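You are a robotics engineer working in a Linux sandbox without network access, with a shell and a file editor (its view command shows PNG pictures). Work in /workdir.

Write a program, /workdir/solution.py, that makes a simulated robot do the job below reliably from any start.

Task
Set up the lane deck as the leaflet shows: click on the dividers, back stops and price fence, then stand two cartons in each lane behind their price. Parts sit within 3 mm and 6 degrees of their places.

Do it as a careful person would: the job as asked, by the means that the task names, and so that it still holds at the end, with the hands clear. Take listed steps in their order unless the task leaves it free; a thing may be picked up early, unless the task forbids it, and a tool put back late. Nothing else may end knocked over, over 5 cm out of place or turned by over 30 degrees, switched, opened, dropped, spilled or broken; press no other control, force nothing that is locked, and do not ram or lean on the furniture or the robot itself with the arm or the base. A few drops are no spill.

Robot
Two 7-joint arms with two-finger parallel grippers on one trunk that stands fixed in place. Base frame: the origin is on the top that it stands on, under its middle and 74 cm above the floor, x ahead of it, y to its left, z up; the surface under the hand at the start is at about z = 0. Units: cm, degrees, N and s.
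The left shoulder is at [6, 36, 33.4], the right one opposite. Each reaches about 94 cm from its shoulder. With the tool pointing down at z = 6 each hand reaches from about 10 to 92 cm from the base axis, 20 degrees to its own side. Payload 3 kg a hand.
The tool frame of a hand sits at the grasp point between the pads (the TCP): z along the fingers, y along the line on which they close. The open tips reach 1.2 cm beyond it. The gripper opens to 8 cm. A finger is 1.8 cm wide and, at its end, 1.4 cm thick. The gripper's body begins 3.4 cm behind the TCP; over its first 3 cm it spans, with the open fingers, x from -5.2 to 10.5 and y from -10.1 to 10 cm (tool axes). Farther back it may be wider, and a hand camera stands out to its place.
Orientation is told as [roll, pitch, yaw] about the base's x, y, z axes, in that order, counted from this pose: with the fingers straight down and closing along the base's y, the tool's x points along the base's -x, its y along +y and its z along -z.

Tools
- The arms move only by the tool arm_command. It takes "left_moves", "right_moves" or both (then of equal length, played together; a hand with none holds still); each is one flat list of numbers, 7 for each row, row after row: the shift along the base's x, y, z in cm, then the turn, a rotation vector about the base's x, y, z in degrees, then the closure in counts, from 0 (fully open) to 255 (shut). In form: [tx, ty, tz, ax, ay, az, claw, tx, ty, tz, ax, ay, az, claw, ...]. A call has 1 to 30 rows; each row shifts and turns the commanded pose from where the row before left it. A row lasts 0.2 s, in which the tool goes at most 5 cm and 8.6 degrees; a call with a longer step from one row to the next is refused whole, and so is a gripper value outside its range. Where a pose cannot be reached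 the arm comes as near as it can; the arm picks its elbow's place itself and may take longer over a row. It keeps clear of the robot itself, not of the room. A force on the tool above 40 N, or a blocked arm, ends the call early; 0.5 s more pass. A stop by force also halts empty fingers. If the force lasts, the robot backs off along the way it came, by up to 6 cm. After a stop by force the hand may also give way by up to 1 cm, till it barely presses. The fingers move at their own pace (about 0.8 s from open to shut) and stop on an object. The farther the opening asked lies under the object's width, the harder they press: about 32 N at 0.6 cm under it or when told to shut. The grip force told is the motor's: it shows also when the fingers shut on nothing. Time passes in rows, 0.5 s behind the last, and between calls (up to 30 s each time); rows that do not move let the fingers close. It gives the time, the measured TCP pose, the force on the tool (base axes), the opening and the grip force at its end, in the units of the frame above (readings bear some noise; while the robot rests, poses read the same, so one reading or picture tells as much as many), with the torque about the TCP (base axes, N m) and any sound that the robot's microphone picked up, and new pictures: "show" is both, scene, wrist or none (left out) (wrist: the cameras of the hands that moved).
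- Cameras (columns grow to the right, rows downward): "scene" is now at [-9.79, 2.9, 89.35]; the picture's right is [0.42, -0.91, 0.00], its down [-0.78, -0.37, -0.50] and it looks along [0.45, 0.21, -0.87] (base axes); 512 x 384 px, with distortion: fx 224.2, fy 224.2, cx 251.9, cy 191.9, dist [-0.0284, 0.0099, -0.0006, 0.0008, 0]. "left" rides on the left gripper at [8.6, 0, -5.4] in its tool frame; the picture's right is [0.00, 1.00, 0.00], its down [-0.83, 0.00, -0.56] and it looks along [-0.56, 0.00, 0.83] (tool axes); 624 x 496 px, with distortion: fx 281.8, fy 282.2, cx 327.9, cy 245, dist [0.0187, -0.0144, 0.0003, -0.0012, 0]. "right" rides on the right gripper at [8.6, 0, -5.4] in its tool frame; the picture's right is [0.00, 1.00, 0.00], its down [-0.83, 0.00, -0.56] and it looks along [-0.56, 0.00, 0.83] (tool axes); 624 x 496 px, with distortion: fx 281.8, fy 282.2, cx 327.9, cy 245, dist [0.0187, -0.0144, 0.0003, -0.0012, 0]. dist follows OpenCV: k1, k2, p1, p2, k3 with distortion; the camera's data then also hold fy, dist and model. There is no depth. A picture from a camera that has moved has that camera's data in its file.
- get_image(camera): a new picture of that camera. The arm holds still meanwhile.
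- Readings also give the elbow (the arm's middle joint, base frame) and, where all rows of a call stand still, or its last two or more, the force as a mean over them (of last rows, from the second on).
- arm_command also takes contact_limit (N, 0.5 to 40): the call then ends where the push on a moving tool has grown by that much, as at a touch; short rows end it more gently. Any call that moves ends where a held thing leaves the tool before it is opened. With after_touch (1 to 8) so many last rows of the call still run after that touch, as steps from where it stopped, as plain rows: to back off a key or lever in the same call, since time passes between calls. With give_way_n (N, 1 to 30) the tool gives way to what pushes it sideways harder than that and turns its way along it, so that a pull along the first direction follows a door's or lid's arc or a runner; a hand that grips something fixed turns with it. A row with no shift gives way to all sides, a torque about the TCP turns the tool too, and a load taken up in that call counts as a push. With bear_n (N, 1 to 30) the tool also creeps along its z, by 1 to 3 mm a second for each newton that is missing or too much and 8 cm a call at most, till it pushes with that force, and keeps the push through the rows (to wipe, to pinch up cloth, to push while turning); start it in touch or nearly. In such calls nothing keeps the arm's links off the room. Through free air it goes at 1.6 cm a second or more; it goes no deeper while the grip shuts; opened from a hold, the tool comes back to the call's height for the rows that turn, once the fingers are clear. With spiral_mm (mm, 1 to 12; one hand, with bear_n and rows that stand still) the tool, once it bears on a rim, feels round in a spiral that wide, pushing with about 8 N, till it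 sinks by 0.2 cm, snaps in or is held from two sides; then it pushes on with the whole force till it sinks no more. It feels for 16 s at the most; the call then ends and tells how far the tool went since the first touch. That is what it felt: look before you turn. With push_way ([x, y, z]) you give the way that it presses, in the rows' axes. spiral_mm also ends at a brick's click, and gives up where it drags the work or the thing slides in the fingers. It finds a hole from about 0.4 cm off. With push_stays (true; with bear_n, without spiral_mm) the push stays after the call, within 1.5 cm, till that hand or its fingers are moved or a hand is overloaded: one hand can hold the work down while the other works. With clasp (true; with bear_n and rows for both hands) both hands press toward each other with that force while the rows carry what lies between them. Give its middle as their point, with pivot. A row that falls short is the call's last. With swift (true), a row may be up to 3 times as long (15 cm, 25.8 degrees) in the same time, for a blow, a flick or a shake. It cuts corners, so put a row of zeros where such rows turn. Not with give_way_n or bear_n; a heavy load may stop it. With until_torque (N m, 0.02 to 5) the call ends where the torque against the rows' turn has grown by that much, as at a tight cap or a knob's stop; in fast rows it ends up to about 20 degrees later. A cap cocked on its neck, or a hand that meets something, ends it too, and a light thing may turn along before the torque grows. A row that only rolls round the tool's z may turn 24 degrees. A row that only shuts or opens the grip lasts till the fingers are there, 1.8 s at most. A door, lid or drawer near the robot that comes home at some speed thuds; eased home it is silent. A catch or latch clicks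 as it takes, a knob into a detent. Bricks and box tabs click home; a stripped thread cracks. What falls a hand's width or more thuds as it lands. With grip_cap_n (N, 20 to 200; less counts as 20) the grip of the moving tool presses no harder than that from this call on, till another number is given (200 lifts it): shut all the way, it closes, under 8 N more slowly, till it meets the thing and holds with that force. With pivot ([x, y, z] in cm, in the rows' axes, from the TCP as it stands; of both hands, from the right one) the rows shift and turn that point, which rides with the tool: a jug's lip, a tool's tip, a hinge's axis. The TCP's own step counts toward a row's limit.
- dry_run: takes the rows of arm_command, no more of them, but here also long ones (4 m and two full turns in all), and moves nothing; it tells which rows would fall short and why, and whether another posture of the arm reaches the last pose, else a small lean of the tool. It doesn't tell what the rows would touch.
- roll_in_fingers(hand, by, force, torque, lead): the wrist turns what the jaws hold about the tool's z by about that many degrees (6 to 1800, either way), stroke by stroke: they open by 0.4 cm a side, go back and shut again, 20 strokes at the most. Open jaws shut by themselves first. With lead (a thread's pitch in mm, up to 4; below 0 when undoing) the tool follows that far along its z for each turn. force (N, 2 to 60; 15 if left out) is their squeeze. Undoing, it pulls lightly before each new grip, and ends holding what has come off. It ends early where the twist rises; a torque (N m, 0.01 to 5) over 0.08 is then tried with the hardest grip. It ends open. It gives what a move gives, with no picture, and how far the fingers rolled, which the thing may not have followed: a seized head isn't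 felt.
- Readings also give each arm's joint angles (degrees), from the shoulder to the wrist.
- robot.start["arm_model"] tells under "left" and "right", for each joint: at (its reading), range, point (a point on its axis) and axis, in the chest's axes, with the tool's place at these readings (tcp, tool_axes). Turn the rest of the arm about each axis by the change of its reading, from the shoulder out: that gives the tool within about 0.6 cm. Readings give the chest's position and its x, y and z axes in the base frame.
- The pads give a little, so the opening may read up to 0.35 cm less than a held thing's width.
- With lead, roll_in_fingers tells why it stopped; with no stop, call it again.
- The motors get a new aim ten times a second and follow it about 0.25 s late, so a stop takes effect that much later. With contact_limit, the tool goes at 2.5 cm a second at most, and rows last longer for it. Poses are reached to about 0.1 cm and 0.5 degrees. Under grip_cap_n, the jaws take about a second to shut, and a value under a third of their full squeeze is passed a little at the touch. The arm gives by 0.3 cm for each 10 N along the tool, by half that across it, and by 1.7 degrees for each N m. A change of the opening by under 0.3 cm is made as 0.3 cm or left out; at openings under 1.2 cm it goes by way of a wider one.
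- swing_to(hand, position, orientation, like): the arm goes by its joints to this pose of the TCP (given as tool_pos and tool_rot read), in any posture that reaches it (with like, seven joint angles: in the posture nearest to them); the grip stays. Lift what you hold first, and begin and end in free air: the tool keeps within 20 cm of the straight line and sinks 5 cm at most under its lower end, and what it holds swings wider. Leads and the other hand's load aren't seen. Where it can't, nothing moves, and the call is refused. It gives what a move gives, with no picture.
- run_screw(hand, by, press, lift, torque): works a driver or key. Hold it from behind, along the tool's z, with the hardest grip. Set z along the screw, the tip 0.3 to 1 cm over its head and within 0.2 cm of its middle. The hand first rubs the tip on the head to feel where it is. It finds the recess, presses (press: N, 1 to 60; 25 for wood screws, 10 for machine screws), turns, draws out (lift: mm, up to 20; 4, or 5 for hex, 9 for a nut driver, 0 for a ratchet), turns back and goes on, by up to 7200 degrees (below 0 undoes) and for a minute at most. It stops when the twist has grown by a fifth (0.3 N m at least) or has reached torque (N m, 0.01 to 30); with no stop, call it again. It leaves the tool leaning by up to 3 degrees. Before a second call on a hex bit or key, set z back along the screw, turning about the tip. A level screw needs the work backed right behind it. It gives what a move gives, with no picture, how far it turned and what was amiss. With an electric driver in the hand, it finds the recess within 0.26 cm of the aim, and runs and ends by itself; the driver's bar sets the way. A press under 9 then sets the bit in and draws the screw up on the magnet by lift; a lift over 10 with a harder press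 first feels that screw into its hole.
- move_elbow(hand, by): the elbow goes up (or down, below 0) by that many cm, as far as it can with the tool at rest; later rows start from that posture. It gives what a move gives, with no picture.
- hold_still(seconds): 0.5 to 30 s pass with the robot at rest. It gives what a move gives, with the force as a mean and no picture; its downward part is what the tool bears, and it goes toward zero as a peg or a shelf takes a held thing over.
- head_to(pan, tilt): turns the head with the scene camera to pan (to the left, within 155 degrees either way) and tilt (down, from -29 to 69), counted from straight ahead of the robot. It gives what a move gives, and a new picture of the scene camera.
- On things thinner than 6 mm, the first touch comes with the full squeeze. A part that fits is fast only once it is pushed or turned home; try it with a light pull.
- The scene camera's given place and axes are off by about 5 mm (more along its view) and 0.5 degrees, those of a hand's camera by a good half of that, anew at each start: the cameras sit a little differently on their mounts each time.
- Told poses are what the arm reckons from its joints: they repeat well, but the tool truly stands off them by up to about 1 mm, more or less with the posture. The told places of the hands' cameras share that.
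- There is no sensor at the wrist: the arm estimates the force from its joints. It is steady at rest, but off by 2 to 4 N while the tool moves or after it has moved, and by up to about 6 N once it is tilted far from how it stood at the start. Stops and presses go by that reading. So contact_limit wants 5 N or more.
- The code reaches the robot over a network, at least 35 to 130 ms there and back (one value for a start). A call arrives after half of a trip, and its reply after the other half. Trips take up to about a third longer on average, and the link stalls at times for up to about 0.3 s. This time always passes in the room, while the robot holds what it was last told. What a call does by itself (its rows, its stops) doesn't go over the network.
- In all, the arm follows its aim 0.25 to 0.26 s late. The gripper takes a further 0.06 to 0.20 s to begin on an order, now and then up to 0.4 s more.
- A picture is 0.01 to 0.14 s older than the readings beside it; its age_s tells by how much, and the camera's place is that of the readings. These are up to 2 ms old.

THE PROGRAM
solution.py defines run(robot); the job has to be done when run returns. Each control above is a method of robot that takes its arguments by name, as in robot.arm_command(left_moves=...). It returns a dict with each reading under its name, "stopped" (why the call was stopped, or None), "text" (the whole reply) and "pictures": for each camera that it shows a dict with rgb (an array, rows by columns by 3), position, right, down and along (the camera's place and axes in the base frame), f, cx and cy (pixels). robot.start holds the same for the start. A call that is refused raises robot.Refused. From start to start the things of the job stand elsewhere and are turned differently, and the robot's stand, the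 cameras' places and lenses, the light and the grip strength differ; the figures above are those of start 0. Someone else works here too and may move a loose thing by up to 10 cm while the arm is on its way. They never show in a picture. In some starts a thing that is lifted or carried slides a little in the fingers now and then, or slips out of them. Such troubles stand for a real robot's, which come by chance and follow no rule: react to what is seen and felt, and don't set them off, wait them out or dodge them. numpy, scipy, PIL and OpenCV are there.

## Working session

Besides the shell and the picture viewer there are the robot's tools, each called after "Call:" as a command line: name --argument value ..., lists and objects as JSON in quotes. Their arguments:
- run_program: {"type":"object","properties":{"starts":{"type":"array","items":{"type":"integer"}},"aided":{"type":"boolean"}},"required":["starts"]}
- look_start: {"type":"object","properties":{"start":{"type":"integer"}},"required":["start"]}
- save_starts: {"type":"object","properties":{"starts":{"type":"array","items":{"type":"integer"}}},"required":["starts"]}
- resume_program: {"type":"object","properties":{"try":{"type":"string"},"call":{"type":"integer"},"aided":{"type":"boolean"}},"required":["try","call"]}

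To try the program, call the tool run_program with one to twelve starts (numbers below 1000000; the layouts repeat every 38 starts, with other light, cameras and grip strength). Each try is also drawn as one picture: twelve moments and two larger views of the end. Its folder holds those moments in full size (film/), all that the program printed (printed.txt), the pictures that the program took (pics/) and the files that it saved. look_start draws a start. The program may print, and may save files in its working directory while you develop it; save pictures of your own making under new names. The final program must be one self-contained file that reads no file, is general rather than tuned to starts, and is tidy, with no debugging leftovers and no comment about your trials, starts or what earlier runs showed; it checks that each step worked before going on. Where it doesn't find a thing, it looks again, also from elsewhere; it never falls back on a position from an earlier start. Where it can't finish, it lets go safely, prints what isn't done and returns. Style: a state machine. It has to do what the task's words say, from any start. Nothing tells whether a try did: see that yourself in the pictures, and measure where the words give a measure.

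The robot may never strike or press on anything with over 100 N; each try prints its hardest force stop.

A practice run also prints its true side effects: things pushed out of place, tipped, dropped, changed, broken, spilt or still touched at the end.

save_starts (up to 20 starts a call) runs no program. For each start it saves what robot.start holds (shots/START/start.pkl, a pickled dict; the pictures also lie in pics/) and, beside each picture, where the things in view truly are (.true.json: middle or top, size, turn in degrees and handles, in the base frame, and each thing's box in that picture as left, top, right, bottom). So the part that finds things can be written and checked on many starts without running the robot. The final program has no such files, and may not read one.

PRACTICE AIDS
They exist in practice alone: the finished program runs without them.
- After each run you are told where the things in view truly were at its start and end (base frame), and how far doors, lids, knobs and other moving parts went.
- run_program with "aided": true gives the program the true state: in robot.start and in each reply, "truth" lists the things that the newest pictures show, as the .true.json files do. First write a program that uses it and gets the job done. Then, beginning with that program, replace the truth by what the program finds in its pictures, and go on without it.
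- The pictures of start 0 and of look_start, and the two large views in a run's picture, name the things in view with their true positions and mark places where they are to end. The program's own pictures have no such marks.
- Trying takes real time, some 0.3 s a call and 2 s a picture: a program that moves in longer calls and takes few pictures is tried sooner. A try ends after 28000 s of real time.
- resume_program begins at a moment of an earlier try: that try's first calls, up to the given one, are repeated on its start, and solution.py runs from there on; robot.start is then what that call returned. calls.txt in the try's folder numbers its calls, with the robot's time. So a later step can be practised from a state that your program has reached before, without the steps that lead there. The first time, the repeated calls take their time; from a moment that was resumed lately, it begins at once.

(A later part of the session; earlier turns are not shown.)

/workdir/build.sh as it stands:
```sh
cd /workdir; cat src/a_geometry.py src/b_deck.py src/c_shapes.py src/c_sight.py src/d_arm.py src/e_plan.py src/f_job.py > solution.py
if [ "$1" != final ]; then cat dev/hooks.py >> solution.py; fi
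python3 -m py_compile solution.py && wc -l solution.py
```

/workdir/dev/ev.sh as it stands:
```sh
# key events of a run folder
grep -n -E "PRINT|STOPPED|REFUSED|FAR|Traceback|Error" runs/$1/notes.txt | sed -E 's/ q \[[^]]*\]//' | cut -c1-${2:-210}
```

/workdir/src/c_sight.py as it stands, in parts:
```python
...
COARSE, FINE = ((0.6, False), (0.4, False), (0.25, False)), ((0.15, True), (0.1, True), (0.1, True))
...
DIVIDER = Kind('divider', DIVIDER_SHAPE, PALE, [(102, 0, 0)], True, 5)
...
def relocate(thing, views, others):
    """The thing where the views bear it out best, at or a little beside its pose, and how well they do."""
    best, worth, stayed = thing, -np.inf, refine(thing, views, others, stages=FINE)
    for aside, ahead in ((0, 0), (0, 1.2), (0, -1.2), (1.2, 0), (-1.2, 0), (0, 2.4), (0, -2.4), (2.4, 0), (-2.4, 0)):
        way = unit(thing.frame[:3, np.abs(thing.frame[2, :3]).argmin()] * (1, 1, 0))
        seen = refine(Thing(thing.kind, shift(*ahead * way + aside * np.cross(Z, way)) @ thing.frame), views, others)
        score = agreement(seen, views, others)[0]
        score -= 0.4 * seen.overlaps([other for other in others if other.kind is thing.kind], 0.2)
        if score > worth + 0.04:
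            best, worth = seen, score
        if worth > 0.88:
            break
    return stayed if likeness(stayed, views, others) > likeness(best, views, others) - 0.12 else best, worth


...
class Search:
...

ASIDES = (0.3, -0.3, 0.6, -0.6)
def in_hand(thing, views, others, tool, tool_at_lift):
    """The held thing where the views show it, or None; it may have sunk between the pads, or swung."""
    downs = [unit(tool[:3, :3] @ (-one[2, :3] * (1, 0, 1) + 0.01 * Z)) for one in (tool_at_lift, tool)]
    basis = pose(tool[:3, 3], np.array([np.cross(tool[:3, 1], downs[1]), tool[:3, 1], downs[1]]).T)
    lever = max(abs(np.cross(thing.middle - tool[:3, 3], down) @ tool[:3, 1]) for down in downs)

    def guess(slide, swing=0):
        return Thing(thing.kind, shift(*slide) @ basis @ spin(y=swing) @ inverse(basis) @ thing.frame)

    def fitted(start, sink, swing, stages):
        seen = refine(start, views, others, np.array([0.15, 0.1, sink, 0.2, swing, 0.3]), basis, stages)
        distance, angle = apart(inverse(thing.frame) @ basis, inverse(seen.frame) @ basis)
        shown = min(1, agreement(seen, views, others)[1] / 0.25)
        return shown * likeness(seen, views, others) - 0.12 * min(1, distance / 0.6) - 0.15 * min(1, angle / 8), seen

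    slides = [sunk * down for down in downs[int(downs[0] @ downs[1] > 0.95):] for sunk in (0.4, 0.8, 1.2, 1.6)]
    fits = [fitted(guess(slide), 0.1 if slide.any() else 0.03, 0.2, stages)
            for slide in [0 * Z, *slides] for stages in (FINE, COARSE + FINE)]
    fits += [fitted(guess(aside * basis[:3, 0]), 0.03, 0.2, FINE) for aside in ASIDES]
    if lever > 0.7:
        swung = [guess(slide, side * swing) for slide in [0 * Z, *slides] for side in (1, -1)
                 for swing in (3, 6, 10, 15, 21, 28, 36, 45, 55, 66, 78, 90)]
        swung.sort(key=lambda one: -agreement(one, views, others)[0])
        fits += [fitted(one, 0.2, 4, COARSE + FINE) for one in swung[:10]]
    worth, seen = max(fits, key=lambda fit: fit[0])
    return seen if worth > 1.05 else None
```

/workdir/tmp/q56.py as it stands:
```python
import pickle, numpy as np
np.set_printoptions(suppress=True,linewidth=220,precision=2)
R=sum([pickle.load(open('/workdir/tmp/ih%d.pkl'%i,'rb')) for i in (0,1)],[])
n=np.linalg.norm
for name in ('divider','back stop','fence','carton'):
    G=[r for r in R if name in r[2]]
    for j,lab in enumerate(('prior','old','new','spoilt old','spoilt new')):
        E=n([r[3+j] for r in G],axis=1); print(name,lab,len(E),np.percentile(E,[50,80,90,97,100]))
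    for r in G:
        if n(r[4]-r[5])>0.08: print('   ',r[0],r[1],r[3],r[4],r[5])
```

```bash
cd /workdir && sed -i "s/('divider','back stop','fence','carton')/('carton',)/" tmp/q56.py && python3 -m tmp.q56; grep -h "AIM price" runs/03[3-7]*/notes.txt | cut -c1-150
```

```text
carton prior 181 [0.11 0.19 0.22 0.49 0.98]
carton old 181 [0.13 0.19 0.23 0.28 0.36]
carton new 181 [0.13 0.19 0.23 0.28 0.32]
carton spoilt old 181 [ 0.14  0.22  0.27  1.   15.59]
carton spoilt new 181 [ 0.14  0.2   0.25  0.29 15.59]
    036_start122 56 [-0.   -0.04  0.04] [ 0.08 -0.11 -0.12] [-0.11 -0.02  0.01]
    036_start122 67 [-0.04 -0.02  0.02] [ 0.15  0.13 -0.31] [ 0.23  0.12 -0.1 ]
    037_start79 75 [-0.06 -0.03  0.06] [ 0.13  0.   -0.27] [ 0.17  0.01 -0.01]
    037_start83 63 [-0.18  0.06  0.04] [-0.15  0.07  0.05] [-0.03  0.04  0.  ]
    036_start138 56 [ 0.03  0.06 -0.03] [ 0.02 -0.   -0.02] [ 0.12 -0.02 -0.01]
  AIM price fence slide [-0.   -0.    0.   -0.05 -0.01 -0.05] deck [0. 0. 0. 0. 0. 0.]
  AIM price fence slide [ 0.   -0.05  0.   -0.02  0.    0.12] deck [0. 0. 0. 0. 0. 0.]
  AIM price fence slide [-0.   -0.03  0.01 -0.08 -0.01 -0.2 ] deck [ 0.04 -0.05 -0.04 -0.01  0.04  0.05]
  AIM price fence slide [ 0.02  0.06  0.02 -0.    0.35 -0.07] deck [-0.05  0.02 -0.07 -0.05  0.04  0.1 ]
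  AIM price fence slide [-0.    0.08 -0.   -0.01  0.03  0.2 ] deck [ 0.   -0.03  0.02 -0.02 -0.03 -0.  ]
  AIM price fence slide [ 0.    0.26  0.   -0.01  0.01  0.18] deck [-0.06 -0.07 -0.01  0.03 -0.05  0.16]
  AIM price fence slide [-0.01 -0.03  0.05  0.02 -0.1  -0.08] deck [-0.09 -0.03 -0.04  0.07  0.04  0.14]
  AIM price fence slide [ 0.    0.08 -0.    0.02  0.02  0.24] deck [-0.07  0.05 -0.03  0.01  0.01  0.04]
  AIM price fence slide [ 0.03 -0.03  0.12  0.01  0.44 -0.  ] deck [ 0.03 -0.02 -0.03  0.02 -0.01 -0.05]
  AIM price fence slide [-0.    0.16 -0.01 -0.06 -0.1  -0.  ] deck [0. 0. 0. 0. 0. 0.]
  AIM price fence slide [-0.08  0.08  0.03 -0.03 -0.02  0.15] deck [0. 0. 0. 0. 0. 0.]
  AIM price fence slide [ 0.   -0.12  0.   -0.02  0.    0.15] deck [ 0.02  0.11 -0.08  0.02 -0.04 -0.12]
  AIM price fence slide [ 0.01  0.11  0.    0.03  0.02 -0.03] deck [0. 0. 0. 0. 0. 0.]
  AIM price fence slide [ 0.    0.06 -0.   -0.02  0.03  0.23] deck [0. 0. 0. 0. 0. 0.]
  AIM price fence slide [ 0.    0.13  0.   -0.05 -0.01  0.23] deck [0. 0. 0. 0. 0. 0.]
  AIM price fence slide [0.01 0.08 0.03 0.02 0.03 0.3 ] deck [-0.12  0.08 -0.01 -0.    0.08 -0.04]
  AIM price fence slide [ 0.05 -0.09  0.    0.02  0.02 -0.12] deck [0. 0. 0. 0. 0. 0.]
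  AIM price fence slide [ 0.01  0.12  0.09 -0.07 -0.25 -0.14] deck [0. 0. 0. 0. 0. 0.]
  AIM price fence slide [-0.08 -0.01 -0.34  0.01 -0.82 -0.01] deck [0. 0. 0. 0. 0. 0.]
  AIM price fence slide [ 0.   -0.16  0.   -0.02 -0.01  0.07] deck [ 0.02 -0.09 -0.07 -0.11  0.04 -0.06]
  AIM price fence slide [-0.   -0.15  0.    0.   -0.   -0.02] deck [-0.11 -0.02  0.01 -0.07 -0.1  -0.06]
  AIM price fence slide [-0.    0.03  0.    0.08 -0.    0.21] deck [ 0.   -0.08 -0.08  0.05  0.02  0.04]
  AIM price fence slide [ 0.06 -0.01  0.09 -0.05  1.17  0.16] deck [-0.01  0.06 -0.06 -0.01 -0.02 -0.04]
  AIM price fence slide [ 0.    0.   -0.   -0.05  0.01  0.03] deck [0.03 0.   0.02 0.05 0.04 0.08]
  AIM price fence slide [ 0.04  0.05 -0.14  0.01  0.83  0.24] deck [0. 0. 0. 0. 0. 0.]
  AIM price fence slide [ 0.02  0.18  0.09 -0.07 -0.09 -0.19] deck [-0.06  0.06 -0.06 -0.04  0.05  0.06]
  AIM price fence slide [ 0.   -0.12  0.02  0.07  0.03  0.01] deck [-0.01 -0.   -0.02  0.04  0.02  0.07]
  AIM price fence slide [ 0.09 -0.04 -0.01  0.06  1.74 -0.31] deck [-0.01 -0.01 -0.01  0.03 -0.04  0.04]
  AIM price fence slide [ 0.   -0.05 -0.    0.01  0.01  0.08] deck [ 0.03 -0.08 -0.05 -0.03  0.12 -0.16]
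  AIM price fence slide [ 0.05 -0.08  0.06 -0.02  1.04  0.07] deck [ 0.06  0.04 -0.01  0.07 -0.02 -0.06]
  AIM price fence slide [ 0.02  0.04  0.02 -0.03  0.33  0.05] deck [ 0.04 -0.13  0.01 -0.06 -0.03 -0.04]
  AIM price fence slide [ 0.    0.01 -0.    0.    0.01 -0.03] deck [-0.02 -0.04  0.03 -0.03 -0.02  0.  ]
```

```bash
cd /workdir && cat > tmp/e16.py <<'EOF'
from dev.sub import *
sub(S,'''    fits += [fitted(guess(aside * basis[:3, 0]), 0.03, 0.2, FINE) for aside in ASIDES]
''','''    if thing.kind is DIVIDER:
        fits += [fitted(guess(along * basis[:3, 0]), 0.03, 0.2, FINE) for along in (0.3, -0.3, 0.6, -0.6)]
''')
sub(S,'ASIDES = (0.3, -0.3, 0.6, -0.6)\n','')
sub(S,'''    """The thing where the views bear it out best, at or a little beside its pose, and how well they do."""''',
'''    """The thing where the views bear it out best, and how well they do; in doubt, it has stayed where it was."""''')
EOF
python3 -m tmp.e16; awk 'length>120' src/*.py; sh build.sh; grep -n "STATE choose" runs/037_start80/notes.txt | tail -8; cat dev/resume.py
```

```text
2395 solution.py
618:STATE choose 18
647:STATE choose 19
674:STATE choose 20
700:STATE choose 21
1003:STATE choose 25
1270:STATE choose 26
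1537:STATE choose 27
1804:STATE choose 28
"""python3 -m dev.resume RUN STATE [extra python] : appends a dev start-up to solution.py that restores a logged 'choose' state."""
import sys,pickle,base64
run,i=sys.argv[1],int(sys.argv[2]); extra=sys.argv[3] if len(sys.argv)>3 else 'pass'
S=pickle.load(open('runs/%s/states.pkl'%run,'rb'))[i]; Lg=pickle.load(open('runs/%s/log.pkl'%run,'rb'))
arms={e['arm']:(e['mount'].tolist(),e['table'].tolist()) for e in Lg if e['table'] is not None and e['arm']!='scene'}
data=dict(deck=S['deck'].tolist(),clutter=[c.tolist() for c in S['clutter']],things=[(n,f.tolist(),p) for n,f,p in S['things']],arms=arms)
import glob
st=pickle.load(open('shots/0/start.pkl','rb'))
open('solution.py','a').write('''
_D=%r
def _restore(self):
    self.room=Room(self.arms,np.array(_D['deck'])); self.steps=leaflet_steps(self.room.deck); P={p.name:p for s in self.steps for p in s}
    KK={k.name:k for k in [*KINDS,LEAFLET]}; self.room.clutter=[np.array(c) for c in _D['clutter']]
    for n,f,pl in _D['things']:
        if n in KK:
            t=Thing(KK[n],np.array(f)); t.place=P.get(pl); (self.room.fixtures if n=='leaflet' else self.room.things).append(t)
    for a in self.arms: a.mount,a.table=map(np.array,_D['arms'][a.name]); a.set_opening(a.opening)
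    %s
    return self.choose
Job.clear_view=_restore
'''%(data,extra))
print('resume at call',S['n'])
```

```bash
cd /workdir && python3 -m dev.resume 037_start80 25
```

```text
resume at call 686
```

Call:
resume_program --try "037_start80" --call 686 --aided true

```text
start 80: the program ran to its end; ended at 1171 s after 130 calls; force stops 0; side effects: none; picture: runs/038_start80/film.png
truly, at the start (base frame, cm): rose soap carton middle [42.3, -30.4, 4.3], turned -85.0 degrees; rose soap carton middle [43.1, -41.2, 4.3], turned -125.0 degrees; air freshener carton middle [14.8, -19.8, 3.9], turned -108.0 degrees; air freshener carton middle [21.5, -33.3, 3.9], turned -58.0 degrees; flush block carton middle [47.5, -25.1, 3.5], turned -86.0 degrees; flush block carton middle [48.4, -33.1, 3.5], turned -80.0 degrees; moth ball carton middle [34.8, -31.4, 3.7], turned -103.0 degrees; moth ball carton middle [34.1, -42.1, 3.7], turned 26.0 degrees; lane divider middle [31.8, 39.7, 2.0], turned -91.0 degrees; lane divider middle [29.1, 32.3, 2.0], turned -88.0 degrees; lane divider middle [31.5, 28.6, 2.0], turned -92.0 degrees; lane divider middle [20.7, 24.2, 2.0], turned -99.0 degrees; lane divider middle [32.9, 19.5, 2.0], turned -87.0 degrees; back stop middle [55.1, 23.9, 2.8], turned -84.0 degrees; back stop middle [44.3, 24.3, 2.8], turned -128.0 degrees; back stop middle [58.9, 30.0, 2.8], turned -76.0 degrees
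truly, at the end (base frame, cm): rose soap carton middle [31.4, 7.6, 5.7], turned -90.0 degrees; rose soap carton middle [28.2, 7.5, 5.7], turned -90.0 degrees; air freshener carton middle [31.9, -0.1, 5.3], turned -91.0 degrees; air freshener carton middle [28.5, -0.1, 5.3], turned -90.0 degrees; flush block carton middle [32.5, -7.9, 4.9], turned -90.0 degrees; flush block carton middle [28.7, -7.8, 4.9], turned 90.0 degrees; moth ball carton middle [31.6, -15.6, 5.1], turned -90.0 degrees; moth ball carton middle [28.2, -15.6, 5.1], turned 90.0 degrees; lane divider middle [33.4, -11.7, 3.4], turned -90.0 degrees; lane divider middle [33.4, 3.7, 3.4], turned 90.0 degrees; lane divider middle [33.4, -4.0, 3.4], turned -90.0 degrees; lane divider middle [33.4, 11.4, 3.4], turned -90.0 degrees; lane divider middle [33.4, -19.4, 3.4], turned -90.0 degrees; back stop middle [35.1, -0.1, 4.2], turned -91.0 degrees; back stop middle [35.9, -7.9, 4.2], turned -90.0 degrees; back stop middle [34.3, 7.5, 4.2], turned -90.0 degrees
the lane deck is set up cpu 25
```

```bash
cd /workdir && sed -n 1,40p runs/038_start80/notes.txt | cut -c1-200 | grep -v dry_run | head -24; sh build.sh; cp -r src bak/src_15
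```

```text
STATE choose 0
STATE inspect 
  #3 arm_c left rows=1 t=949.0 [46.32, -13.54, 14.77] [10.7, -24.8, -76.9] F [0.7, -0.1, -0.1] w 4.36 e 52.38 q [34, 41, 27, 89, 145, -30, -176]
  #4 arm_c left rows=1 t=950.8 [46.39, -13.51, 17.78] [10.7, -24.8, -76.8] F [-0.8, 0.0, -0.4] w 4.36 e 53.4 q [34, 39, 28, 88, 148, -33, -180]
  #5 arm_c left rows=1 t=952.2 [46.24, -13.44, 19.85] [11.0, -24.9, -77.1] F [-1.0, 1.0, -2.3] w 4.36 e 54.5 q [40, 36, 16, 86, 163, -33, -191]
    TEXT left hand out of reach, approached as far as the arm can: row 1 (row 1: joint 5, 6 at its end (1 is at the shoulder); short by 1.0 cm and 0.0 degrees) | left joints allow a turn about the too
  #6 arm_c left rows=1 t=953.2 [46.24, -13.32, 20.75] [11.4, -25.6, -77.3] F [-0.3, -1.5, -0.7] w 4.36 e 54.99 q [40, 34, 17, 87, 163, -33, -191]
    TEXT left hand out of reach, approached as far as the arm can: row 1 (row 1: joint 5, 6 at its end (1 is at the shoulder); short by 2.1 cm and 1.0 degrees) | left joints allow a turn about the too
  #7 arm_c left rows=1 t=954.2 [46.11, -13.3, 21.6] [11.5, -26.1, -77.2] F [-0.2, -0.1, -0.2] w 4.36 e 55.5 q [39, 33, 17, 88, 163, -33, -191]
    TEXT left hand out of reach, approached as far as the arm can: row 1 (row 1: joint 5, 6 at its end (1 is at the shoulder); short by 2.1 cm and 1.0 degrees) | left joints allow a turn about the too
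  #8 arm_c left rows=1 t=955.2 [46.07, -13.21, 22.52] [11.9, -26.7, -77.4] F [-0.1, 0.2, -0.4] w 4.36 e 56.0 q [39, 32, 18, 88, 163, -33, -191]
    TEXT left hand out of reach, approached as far as the arm can: row 1 (row 1: joint 5, 6 at its end (1 is at the shoulder); short by 2.1 cm and 1.0 degrees) | left joints allow a turn about the too
  #9 arm_c left rows=1 t=956.1 [45.94, -13.04, 23.4] [12.3, -27.3, -77.7] F [0.9, -0.2, 0.0] w 4.36 e 56.6 q [39, 31, 18, 89, 163, -32, -191]
    TEXT left hand out of reach, approached as far as the arm can: row 1 (row 1: joint 5, 6 at its end (1 is at the shoulder); short by 2.1 cm and 1.0 degrees) | left joints allow a turn about the too
  #10 arm_c left rows=1 t=957.1 [45.89, -13.0, 24.26] [12.2, -27.8, -77.6] F [-0.9, 0.2, 0.1] w 4.36 e 56.89 q [38, 30, 19, 89, 163, -33, -191]
    TEXT left hand out of reach, approached as far as the arm can: row 1 (row 1: joint 5, 6 at its end (1 is at the shoulder); short by 2.1 cm and 1.0 degrees) | left joints allow a turn about the too
  #11 arm_c left rows=1 t=958.0 [45.77, -12.88, 25.06] [12.6, -28.4, -77.8] F [0.4, -1.9, -1.4] w 4.36 e 57.4 q [37, 29, 20, 90, 163, -33, -191]
    TEXT left hand out of reach, approached as far as the arm can: row 1 (row 1: joint 5, 6 at its end (1 is at the shoulder); short by 2.1 cm and 1.0 degrees) | left joints allow a turn about the too
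  #12 arm_c left rows=1 t=959.0 [45.7, -12.83, 25.95] [13.1, -28.9, -78.0] F [-1.1, 0.1, -1.0] w 4.36 e 57.79 q [37, 28, 20, 90, 163, -33, -191]
    TEXT left hand out of reach, approached as far as the arm can: row 1 (row 1: joint 5, 6 at its end (1 is at the shoulder); short by 2.1 cm and 1.0 degrees) | left joints allow a turn about the too
  #17 arm_c left rows=1 t=960.8 [45.66, -12.7, 26.81] [13.5, -29.5, -78.2] F [-1.0, -0.5, -0.1] w 4.36 e 58.2 q [36, 26, 20, 91, 163, -32, -191]
    TEXT left hand out of reach, approached as far as the arm can: row 1 (row 1: joint 5, 6 at its end (1 is at the shoulder); short by 2.1 cm and 1.0 degrees) | left joints allow a turn about the too
  #18 arm_c left rows=1 t=961.7 [45.55, -12.57, 27.62] [14.0, -30.1, -78.4] F [-1.5, -0.7, -0.1] w 4.36 e 58.59 q [36, 25, 21, 92, 163, -32, -190]
    TEXT left hand out of reach, approached as far as the arm can: row 1 (row 1: joint 5, 6 at its end (1 is at the shoulder); short by 2.2 cm and 1.0 degrees) | left joints allow a turn about the too
2395 solution.py
```

Call:
run_program --starts '[87,88,89,90,91,92]' --aided true

```text
start 87: the program ran to its end; ended at 758 s after 471 calls; force stops 0; side effects: none; picture: runs/039_start87/film.png
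truly, at the start (base frame, cm): rose soap carton middle [41.7, -4.1, 4.3], turned 69.0 degrees; rose soap carton middle [42.7, -14.1, 4.3], turned -73.0 degrees; air freshener carton middle [19.5, -5.3, 3.9], turned -104.0 degrees; air freshener carton middle [24.3, -13.7, 3.9], turned -80.0 degrees; flush block carton middle [52.2, -6.2, 3.5], turned -109.0 degrees; flush block carton middle [57.1, -15.6, 3.5], turned -86.0 degrees; moth ball carton middle [33.1, -6.7, 3.7], turned -86.0 degrees; moth ball carton middle [35.8, -17.8, 3.7], turned -122.0 degrees; lane divider middle [22.2, 61.2, 2.0], turned -79.0 degrees; lane divider middle [31.4, 56.6, 2.0], turned -87.0 degrees; lane divider middle [29.4, 52.5, 2.0], turned -94.0 degrees; lane divider middle [28.7, 48.4, 2.0], turned -94.0 degrees; lane divider middle [25.3, 43.7, 2.0], turned -83.0 degrees; back stop middle [35.9, 62.9, 2.8], turned -93.0 degrees; back stop middle [39.1, 45.0, 2.8], turned -100.0 degrees; back stop middle [59.5, 45.1, 2.8], turned -96.0 degrees
truly, at the end (base frame, cm): rose soap carton middle [31.3, 32.5, 5.7], turned 90.0 degrees; rose soap carton middle [28.1, 32.6, 5.7], turned -90.0 degrees; air freshener carton middle [31.9, 24.9, 5.3], turned -90.0 degrees; air freshener carton middle [28.3, 24.9, 5.3], turned -90.0 degrees; flush block carton middle [32.5, 17.2, 4.9], turned -90.0 degrees; flush block carton middle [28.6, 17.3, 4.9], turned -90.0 degrees; moth ball carton middle [31.7, 9.5, 5.1], turned -90.0 degrees; moth ball carton middle [28.4, 9.5, 5.1], turned -90.0 degrees; lane divider middle [33.4, 13.3, 3.4], turned -90.0 degrees; lane divider middle [33.4, 5.6, 3.4], turned -90.0 degrees; lane divider middle [33.4, 21.0, 3.4], turned -90.0 degrees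; lane divider middle [33.4, 28.7, 3.4], turned -90.0 degrees; lane divider middle [33.4, 36.4, 3.4], turned -89.0 degrees; back stop middle [35.1, 24.9, 4.2], turned -90.0 degrees; back stop middle [34.7, 9.5, 4.2], turned -90.0 degrees; back stop middle [34.3, 32.6, 4.2], turned -90.0 degrees
the lane deck is set up cpu 122

start 88: the program ran to its end; ended at 739 s after 445 calls; force stops 0; side effects: none; picture: runs/039_start88/film.png
truly, at the start (base frame, cm): rose soap carton middle [44.4, -2.1, 4.3], turned -102.0 degrees; rose soap carton middle [43.4, -16.4, 4.3], turned -56.0 degrees; air freshener carton middle [16.1, -3.8, 3.9], turned -94.0 degrees; air freshener carton middle [22.3, -9.6, 3.9], turned -94.0 degrees; flush block carton middle [55.3, -6.3, 3.5], turned -114.0 degrees; flush block carton middle [50.7, -17.3, 3.5], turned -92.0 degrees; moth ball carton middle [33.0, -2.4, 3.7], turned 133.0 degrees; moth ball carton middle [36.6, -13.7, 3.7], turned -75.0 degrees; lane divider middle [21.6, 63.4, 2.0], turned -74.0 degrees; lane divider middle [28.4, 56.8, 2.0], turned -93.0 degrees; lane divider middle [30.9, 51.5, 2.0], turned -81.0 degrees; lane divider middle [31.4, 46.8, 2.0], turned -91.0 degrees; lane divider middle [36.2, 43.4, 2.0], turned -89.0 degrees; back stop middle [39.0, 62.4, 2.8], turned -101.0 degrees; back stop middle [43.4, 50.9, 2.8], turned -81.0 degrees; back stop middle [48.2, 61.0, 2.8], turned -79.0 degrees
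truly, at the end (base frame, cm): rose soap carton middle [31.2, 32.6, 5.7], turned -90.0 degrees; rose soap carton middle [28.2, 32.6, 5.7], turned -89.0 degrees; air freshener carton middle [28.4, 24.9, 5.3], turned -90.0 degrees; air freshener carton middle [31.8, 24.8, 5.3], turned -90.0 degrees; flush block carton middle [28.5, 17.2, 4.9], turned -90.0 degrees; flush block carton middle [32.4, 17.1, 4.9], turned -91.0 degrees; moth ball carton middle [31.6, 9.4, 5.1], turned 90.0 degrees; moth ball carton middle [28.2, 9.5, 5.1], turned -90.0 degrees; lane divider middle [33.4, 21.0, 3.4], turned -90.0 degrees; lane divider middle [33.4, 13.3, 3.4], turned -90.0 degrees; lane divider middle [33.4, 5.6, 3.4], turned -90.0 degrees; lane divider middle [33.4, 36.4, 3.4], turned -90.0 degrees; lane divider middle [33.4, 28.7, 3.4], turned -90.0 degrees; back stop middle [34.3, 32.6, 4.2], turned -90.0 degrees; back stop middle [34.7, 9.5, 4.2], turned -90.0 degrees; back stop middle [35.1, 24.9, 4.2], turned -90.0 degrees
price fence: it had to be pushed into the open | the lane deck is set up cpu 125

start 89: the program ran to its end; ended at 875 s after 525 calls; force stops 0; side effects: none; picture: runs/039_start89/film.png
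truly, at the start (base frame, cm): rose soap carton middle [43.9, -5.0, 4.3], turned -93.0 degrees; rose soap carton middle [37.1, -19.4, 4.3], turned -88.0 degrees; air freshener carton middle [19.8, 6.7, 3.9], turned -100.0 degrees; air freshener carton middle [25.7, -18.0, 3.9], turned -99.0 degrees; flush block carton middle [59.2, 0.1, 3.5], turned -116.0 degrees; flush block carton middle [50.4, -11.9, 3.5], turned -91.0 degrees; moth ball carton middle [45.8, 4.5, 3.7], turned -77.0 degrees; moth ball carton middle [34.0, -9.6, 3.7], turned 17.0 degrees; lane divider middle [20.0, 61.3, 2.0], turned -101.0 degrees; lane divider middle [32.1, 56.0, 2.0], turned -92.0 degrees; lane divider middle [30.6, 52.0, 2.0], turned -89.0 degrees; lane divider middle [25.5, 47.3, 2.0], turned -92.0 degrees; lane divider middle [32.4, 42.9, 2.0], turned -85.0 degrees; back stop middle [41.3, 61.9, 2.8], turned -112.0 degrees; back stop middle [44.3, 46.7, 2.8], turned -115.0 degrees; back stop middle [49.8, 55.1, 2.8], turned -79.0 degrees
truly, at the end (base frame, cm): rose soap carton middle [31.3, 32.6, 5.7], turned -90.0 degrees; rose soap carton middle [28.2, 32.6, 5.7], turned -90.0 degrees; air freshener carton middle [31.9, 24.9, 5.3], turned -91.0 degrees; air freshener carton middle [28.5, 25.0, 5.3], turned -90.0 degrees; flush block carton middle [28.6, 17.2, 4.9], turned 90.0 degrees; flush block carton middle [32.4, 17.2, 4.9], turned -90.0 degrees; moth ball carton middle [31.7, 9.5, 5.1], turned -90.0 degrees; moth ball carton middle [28.3, 9.5, 5.1], turned 89.0 degrees; lane divider middle [33.4, 36.4, 3.4], turned -90.0 degrees; lane divider middle [33.4, 21.0, 3.4], turned -90.0 degrees; lane divider middle [33.4, 13.3, 3.4], turned -90.0 degrees; lane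 divider middle [33.4, 28.7, 3.4], turned -90.0 degrees; lane divider middle [33.4, 5.6, 3.4], turned -90.0 degrees; back stop middle [34.3, 32.6, 4.2], turned -90.0 degrees; back stop middle [34.7, 9.5, 4.2], turned -90.0 degrees; back stop middle [35.1, 24.9, 4.2], turned -90.0 degrees
air freshener carton: it slipped from the fingers | the lane deck is set up cpu 152

start 90: the program ran to its end; ended at 850 s after 582 calls; force stops 0; side effects: none; picture: runs/039_start90/film.png
truly, at the start (base frame, cm): rose soap carton middle [42.3, -23.4, 4.3], turned 143.0 degrees; rose soap carton middle [55.8, -30.1, 4.3], turned -75.0 degrees; air freshener carton middle [25.6, -23.6, 3.9], turned -94.0 degrees; air freshener carton middle [13.4, -22.7, 3.9], turned -85.0 degrees; flush block carton middle [48.8, -20.0, 3.5], turned -90.0 degrees; flush block carton middle [37.5, -43.3, 3.5], turned -99.0 degrees; moth ball carton middle [35.0, -24.5, 3.7], turned -112.0 degrees; moth ball carton middle [33.6, -34.9, 3.7], turned 9.0 degrees; lane divider middle [39.8, 43.0, 2.0], turned -93.0 degrees; lane divider middle [28.3, 37.7, 2.0], turned -104.0 degrees; lane divider middle [34.1, 32.2, 2.0], turned -91.0 degrees; lane divider middle [26.6, 26.6, 2.0], turned -89.0 degrees; lane divider middle [32.4, 22.9, 2.0], turned -86.0 degrees; back stop middle [55.9, 26.6, 2.8], turned -103.0 degrees; back stop middle [44.2, 25.9, 2.8], turned -91.0 degrees; back stop middle [62.5, 29.3, 2.8], turned -115.0 degrees
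truly, at the end (base frame, cm): rose soap carton middle [31.3, 12.5, 5.7], turned 90.0 degrees; rose soap carton middle [55.8, -30.1, 4.3], turned -75.0 degrees; air freshener carton middle [31.9, 4.9, 5.3], turned -90.0 degrees; air freshener carton middle [13.4, -22.7, 3.9], turned -85.0 degrees; flush block carton middle [32.5, -2.8, 4.9], turned -90.0 degrees; flush block carton middle [37.5, -43.3, 3.5], turned -99.0 degrees; moth ball carton middle [31.6, -10.6, 5.1], turned -90.0 degrees; moth ball carton middle [45.4, -23.0, 3.7], turned -135.0 degrees; lane divider middle [33.4, -14.4, 3.4], turned -90.0 degrees; lane divider middle [33.4, 16.4, 3.4], turned -90.0 degrees; lane divider middle [33.4, 1.0, 3.4], turned -90.0 degrees; lane divider middle [33.4, 8.7, 3.4], turned -90.0 degrees; lane divider middle [33.4, -6.7, 3.4], turned -90.0 degrees; back stop middle [35.1, 4.9, 4.2], turned -90.0 degrees; back stop middle [34.7, -10.5, 4.2], turned -90.0 degrees; back stop middle [34.3, 12.6, 4.2], turned -90.0 degrees
price fence: it had to be pushed into the open | no way to set the front flush block carton | no way to set the front flush block carton | no way to set the front flush block carton | no way to set the front flush block carton | not done: front flush block carton, front moth ball carton, front air freshener carton, front rose soap carton cpu 180

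start 91: the program ran to its end; ended at 765 s after 460 calls; force stops 0; side effects: none; picture: runs/039_start91/film.png
truly, at the start (base frame, cm): rose soap carton middle [51.9, -16.6, 4.3], turned -79.0 degrees; rose soap carton middle [42.2, -27.4, 4.3], turned -148.0 degrees; air freshener carton middle [27.3, -24.9, 3.9], turned -70.0 degrees; air freshener carton middle [32.8, -37.8, 3.9], turned -76.0 degrees; flush block carton middle [51.8, -26.2, 3.5], turned -84.0 degrees; flush block carton middle [44.4, -34.6, 3.5], turned -81.0 degrees; moth ball carton middle [20.7, -22.9, 3.7], turned -77.0 degrees; moth ball carton middle [34.1, -29.8, 3.7], turned -85.0 degrees; lane divider middle [25.3, 45.3, 2.0], turned -90.0 degrees; lane divider middle [27.7, 39.0, 2.0], turned -102.0 degrees; lane divider middle [28.9, 32.8, 2.0], turned -84.0 degrees; lane divider middle [30.3, 26.4, 2.0], turned -93.0 degrees; lane divider middle [30.0, 21.5, 2.0], turned -92.0 degrees; back stop middle [44.6, 41.2, 2.8], turned -62.0 degrees; back stop middle [42.7, 32.7, 2.8], turned -63.0 degrees; back stop middle [56.8, 34.9, 2.8], turned -121.0 degrees
truly, at the end (base frame, cm): rose soap carton middle [31.4, 12.5, 5.7], turned -90.0 degrees; rose soap carton middle [28.2, 12.5, 5.7], turned -91.0 degrees; air freshener carton middle [31.9, 4.8, 5.3], turned -90.0 degrees; air freshener carton middle [28.4, 4.8, 5.3], turned -90.0 degrees; flush block carton middle [32.5, -2.8, 4.9], turned -90.0 degrees; flush block carton middle [28.6, -2.9, 4.9], turned -90.0 degrees; moth ball carton middle [28.2, -10.6, 5.1], turned -91.0 degrees; moth ball carton middle [31.5, -10.6, 5.1], turned -90.0 degrees; lane divider middle [33.4, 16.4, 3.4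], turned -90.0 degrees; lane divider middle [33.4, 8.7, 3.4], turned -90.0 degrees; lane divider middle [33.4, 1.0, 3.4], turned -90.0 degrees; lane divider middle [33.4, -6.7, 3.4], turned -90.0 degrees; lane divider middle [33.4, -14.4, 3.4], turned -90.0 degrees; back stop middle [34.3, 12.6, 4.2], turned -90.0 degrees; back stop middle [35.9, -2.8, 4.2], turned -90.0 degrees; back stop middle [35.1, 4.9, 4.2], turned -90.0 degrees
flush block carton: it is not where it was seen | the lane deck is set up cpu 125

start 92: the program ran to its end; ended at 962 s after 584 calls; force stops 0; side effects: none; picture: runs/039_start92/film.png
truly, at the start (base frame, cm): rose soap carton middle [44.2, -6.5, 4.3], turned -87.0 degrees; rose soap carton middle [43.3, -14.6, 4.3], turned -172.0 degrees; air freshener carton middle [24.3, -3.0, 3.9], turned -110.0 degrees; air freshener carton middle [21.5, -17.4, 3.9], turned -90.0 degrees; flush block carton middle [50.4, -6.4, 3.5], turned -86.0 degrees; flush block carton middle [50.9, -14.4, 3.5], turned -89.0 degrees; moth ball carton middle [35.1, -2.6, 3.7], turned -102.0 degrees; moth ball carton middle [34.6, -15.4, 3.7], turned -72.0 degrees; lane divider middle [21.1, 64.3, 2.0], turned -77.0 degrees; lane divider middle [32.9, 57.5, 2.0], turned -108.0 degrees; lane divider middle [30.0, 52.0, 2.0], turned -88.0 degrees; lane divider middle [29.2, 47.8, 2.0], turned -92.0 degrees; lane divider middle [31.1, 42.7, 2.0], turned -92.0 degrees; back stop middle [42.5, 57.4, 2.8], turned -104.0 degrees; back stop middle [42.2, 47.4, 2.8], turned -93.0 degrees; back stop middle [58.6, 47.8, 2.8], turned -83.0 degrees
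truly, at the end (base frame, cm): rose soap carton middle [31.3, 32.6, 5.7], turned -90.0 degrees; rose soap carton middle [28.3, 32.6, 5.7], turned -90.0 degrees; air freshener carton middle [31.9, 24.9, 5.3], turned -90.0 degrees; air freshener carton middle [28.5, 24.8, 5.3], turned -91.0 degrees; flush block carton middle [32.5, 17.1, 4.9], turned -90.0 degrees; flush block carton middle [28.5, 17.1, 4.9], turned -91.0 degrees; moth ball carton middle [31.6, 9.4, 5.1], turned -90.0 degrees; moth ball carton middle [28.3, 9.4, 5.1], turned -91.0 degrees; lane divider middle [33.4, 36.4, 3.4], turned -90.0 degrees; lane divider middle [33.4, 5.6, 3.4], turned -90.0 degrees; lane divider middle [33.4, 21.0, 3.4], turned -90.0 degrees; lane divider middle [33.4, 28.7, 3.4], turned -90.0 degrees; lane divider middle [33.4, 13.3, 3.4], turned -90.0 degrees; back stop middle [35.1, 24.9, 4.2], turned -90.0 degrees; back stop middle [34.7, 9.5, 4.2], turned -90.0 degrees; back stop middle [35.9, 17.2, 4.2], turned -90.0 degrees
the rear air freshener carton is off its place | the front air freshener carton is off its place | the lane deck is set up cpu 158
```

```bash
cd /workdir && grep -n "STATE choose\|PRINT" runs/039_start90/notes.txt | tail -16; cat dev/st.py; sh dev/ev.sh 039_start92 170
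```

```text
448:STATE choose 13
474:STATE choose 14
501:STATE choose 15
529:STATE choose 16
557:STATE choose 17
584:STATE choose 18
610:STATE choose 19
639:STATE choose 20
644:PRINT no way to set the front flush block carton
690:STATE choose 21
694:PRINT no way to set the front flush block carton
740:STATE choose 22
744:PRINT no way to set the front flush block carton
790:STATE choose 23
794:PRINT no way to set the front flush block carton
795:PRINT not done: front flush block carton, front moth ball carton, front air freshener carton, front rose soap carton
from dev.mock import *
import time
np.set_printoptions(suppress=True,linewidth=220,precision=2)
def state(run,i,start=None):
    S=L('/workdir/runs/%s/states.pkl'%run); s=S[i]
    j=job_of(s['deck'],s['things'],0); j.room.clutter=s['clutter']; j.readings.update(s['readings'])
    for a in j.arms: a.aim=a.tool
    return j
def show(j):
    r=j.room
    for t in r.others():
        f=inverse(r.deck)@t.frame
        print('%-22s'%t.kind.name,moved(inverse(r.deck),t.middle),'base',t.middle[:2],'yaw %.0f'%np.degrees(np.arctan2(f[1,0],f[0,0])),'z',f[2,:3],t.place and t.place.name or '')
    for c in r.clutter:
        c=inverse(r.deck)@c; print('clutter',c[:3,3],np.abs(c[:3,:3]).sum(1))
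def desc(m): return '%s %s %s %s -> %s %s grip %s w%.1f z%s cost %.1f'%(type(m).__name__,m.arm.name,m.thing.kind.name,m.thing.middle,m.place and m.place.name,m.goal[:3,3],m.grip.tool[:3,3],m.grip.width,m.grip.tool[:3,2],m.cost)
336:  #242 arm_c left rows=5 t=361.5 [44.28, 21.2, 5.04] [-0.2, -15.0, -90.2] F [2.8, 2.5, 1.6] w 0.36 e 60.31 STOPPED stopped in row 5 (left hand): the force on the tool
352:    TRUTH approach back stop off(tool) [ 3.86  9.44 -1.45] tilt 0 yaw -90.0 mine -90.0 FAR
363:    TRUTH aim back stop off(tool) [ 7.67 -0.86  2.25] tilt 0 yaw -90.0 mine -90.2 FAR
429:  #315 arm_c left rows=5 t=481.8 [44.73, 43.05, 2.92] [-0.4, 15.2, 89.7] F [2.2, 2.8, 2.0] w 0.26 e 60.09 STOPPED stopped in row 5 (left hand): the force on the tool 
458:  #337 arm_c right rows=3 t=526.3 [25.16, 19.18, 4.31] [-0.1, -0.3, 90.1] F [1.0, 2.1, 3.0] w 0.26 e 54.58 HEARD snap STOPPED stopped in row 3 (right hand): it sank a
517:  #365 arm_c left rows=5 t=573.0 [32.3, 17.15, 8.57] [0.2, 15.1, -0.2] F [0.1, 1.1, -1.4] w 5.45 e 64.79 STOPPED stopped in row 5 (left hand): the force on the tool c
546:  #379 arm_c left rows=5 t=594.6 [31.54, 9.42, 9.09] [-0.5, -0.4, 0.3] F [1.8, 1.9, -0.3] w 5.45 e 64.62 STOPPED stopped in row 5 (left hand): the force on the tool c
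644:    TRUTH approach flush block carton off(tool) [-0.11  0.02 -0.3 ] tilt 0 yaw -89.0 mine -88.6 FAR
656:    TRUTH aim flush block carton off(tool) [ 0.   -0.1  -0.29] tilt 0 yaw -91.0 mine -90.0 FAR
715:  #487 arm_c left rows=6 t=790.5 [27.48, -9.0, 6.59] [0.2, -30.4, -134.6] F [1.9, 4.8, 2.3] w 5.38 e 58.99 STOPPED stopped in row 6 (left hand): the force on the tool
745:  #506 arm_c right rows=17 t=830.9 [28.61, 24.96, 16.78] [-0.1, -15.0, 180.0] F [1.2, 0.0, 1.7] w 5.35 e 55.6 STOPPED stopped in row 6 (right hand): the force on the 
749:  #509 arm_c right rows=17 t=834.2 [28.63, 24.94, 16.78] [0.3, -15.2, 179.3] F [1.6, 0.3, 2.3] w 5.35 e 55.58 STOPPED stopped in row 6 (right hand): the force on the 
796:PRINT the rear air freshener carton is off its place
798:PRINT the front air freshener carton is off its place
874:PRINT the lane deck is set up
```

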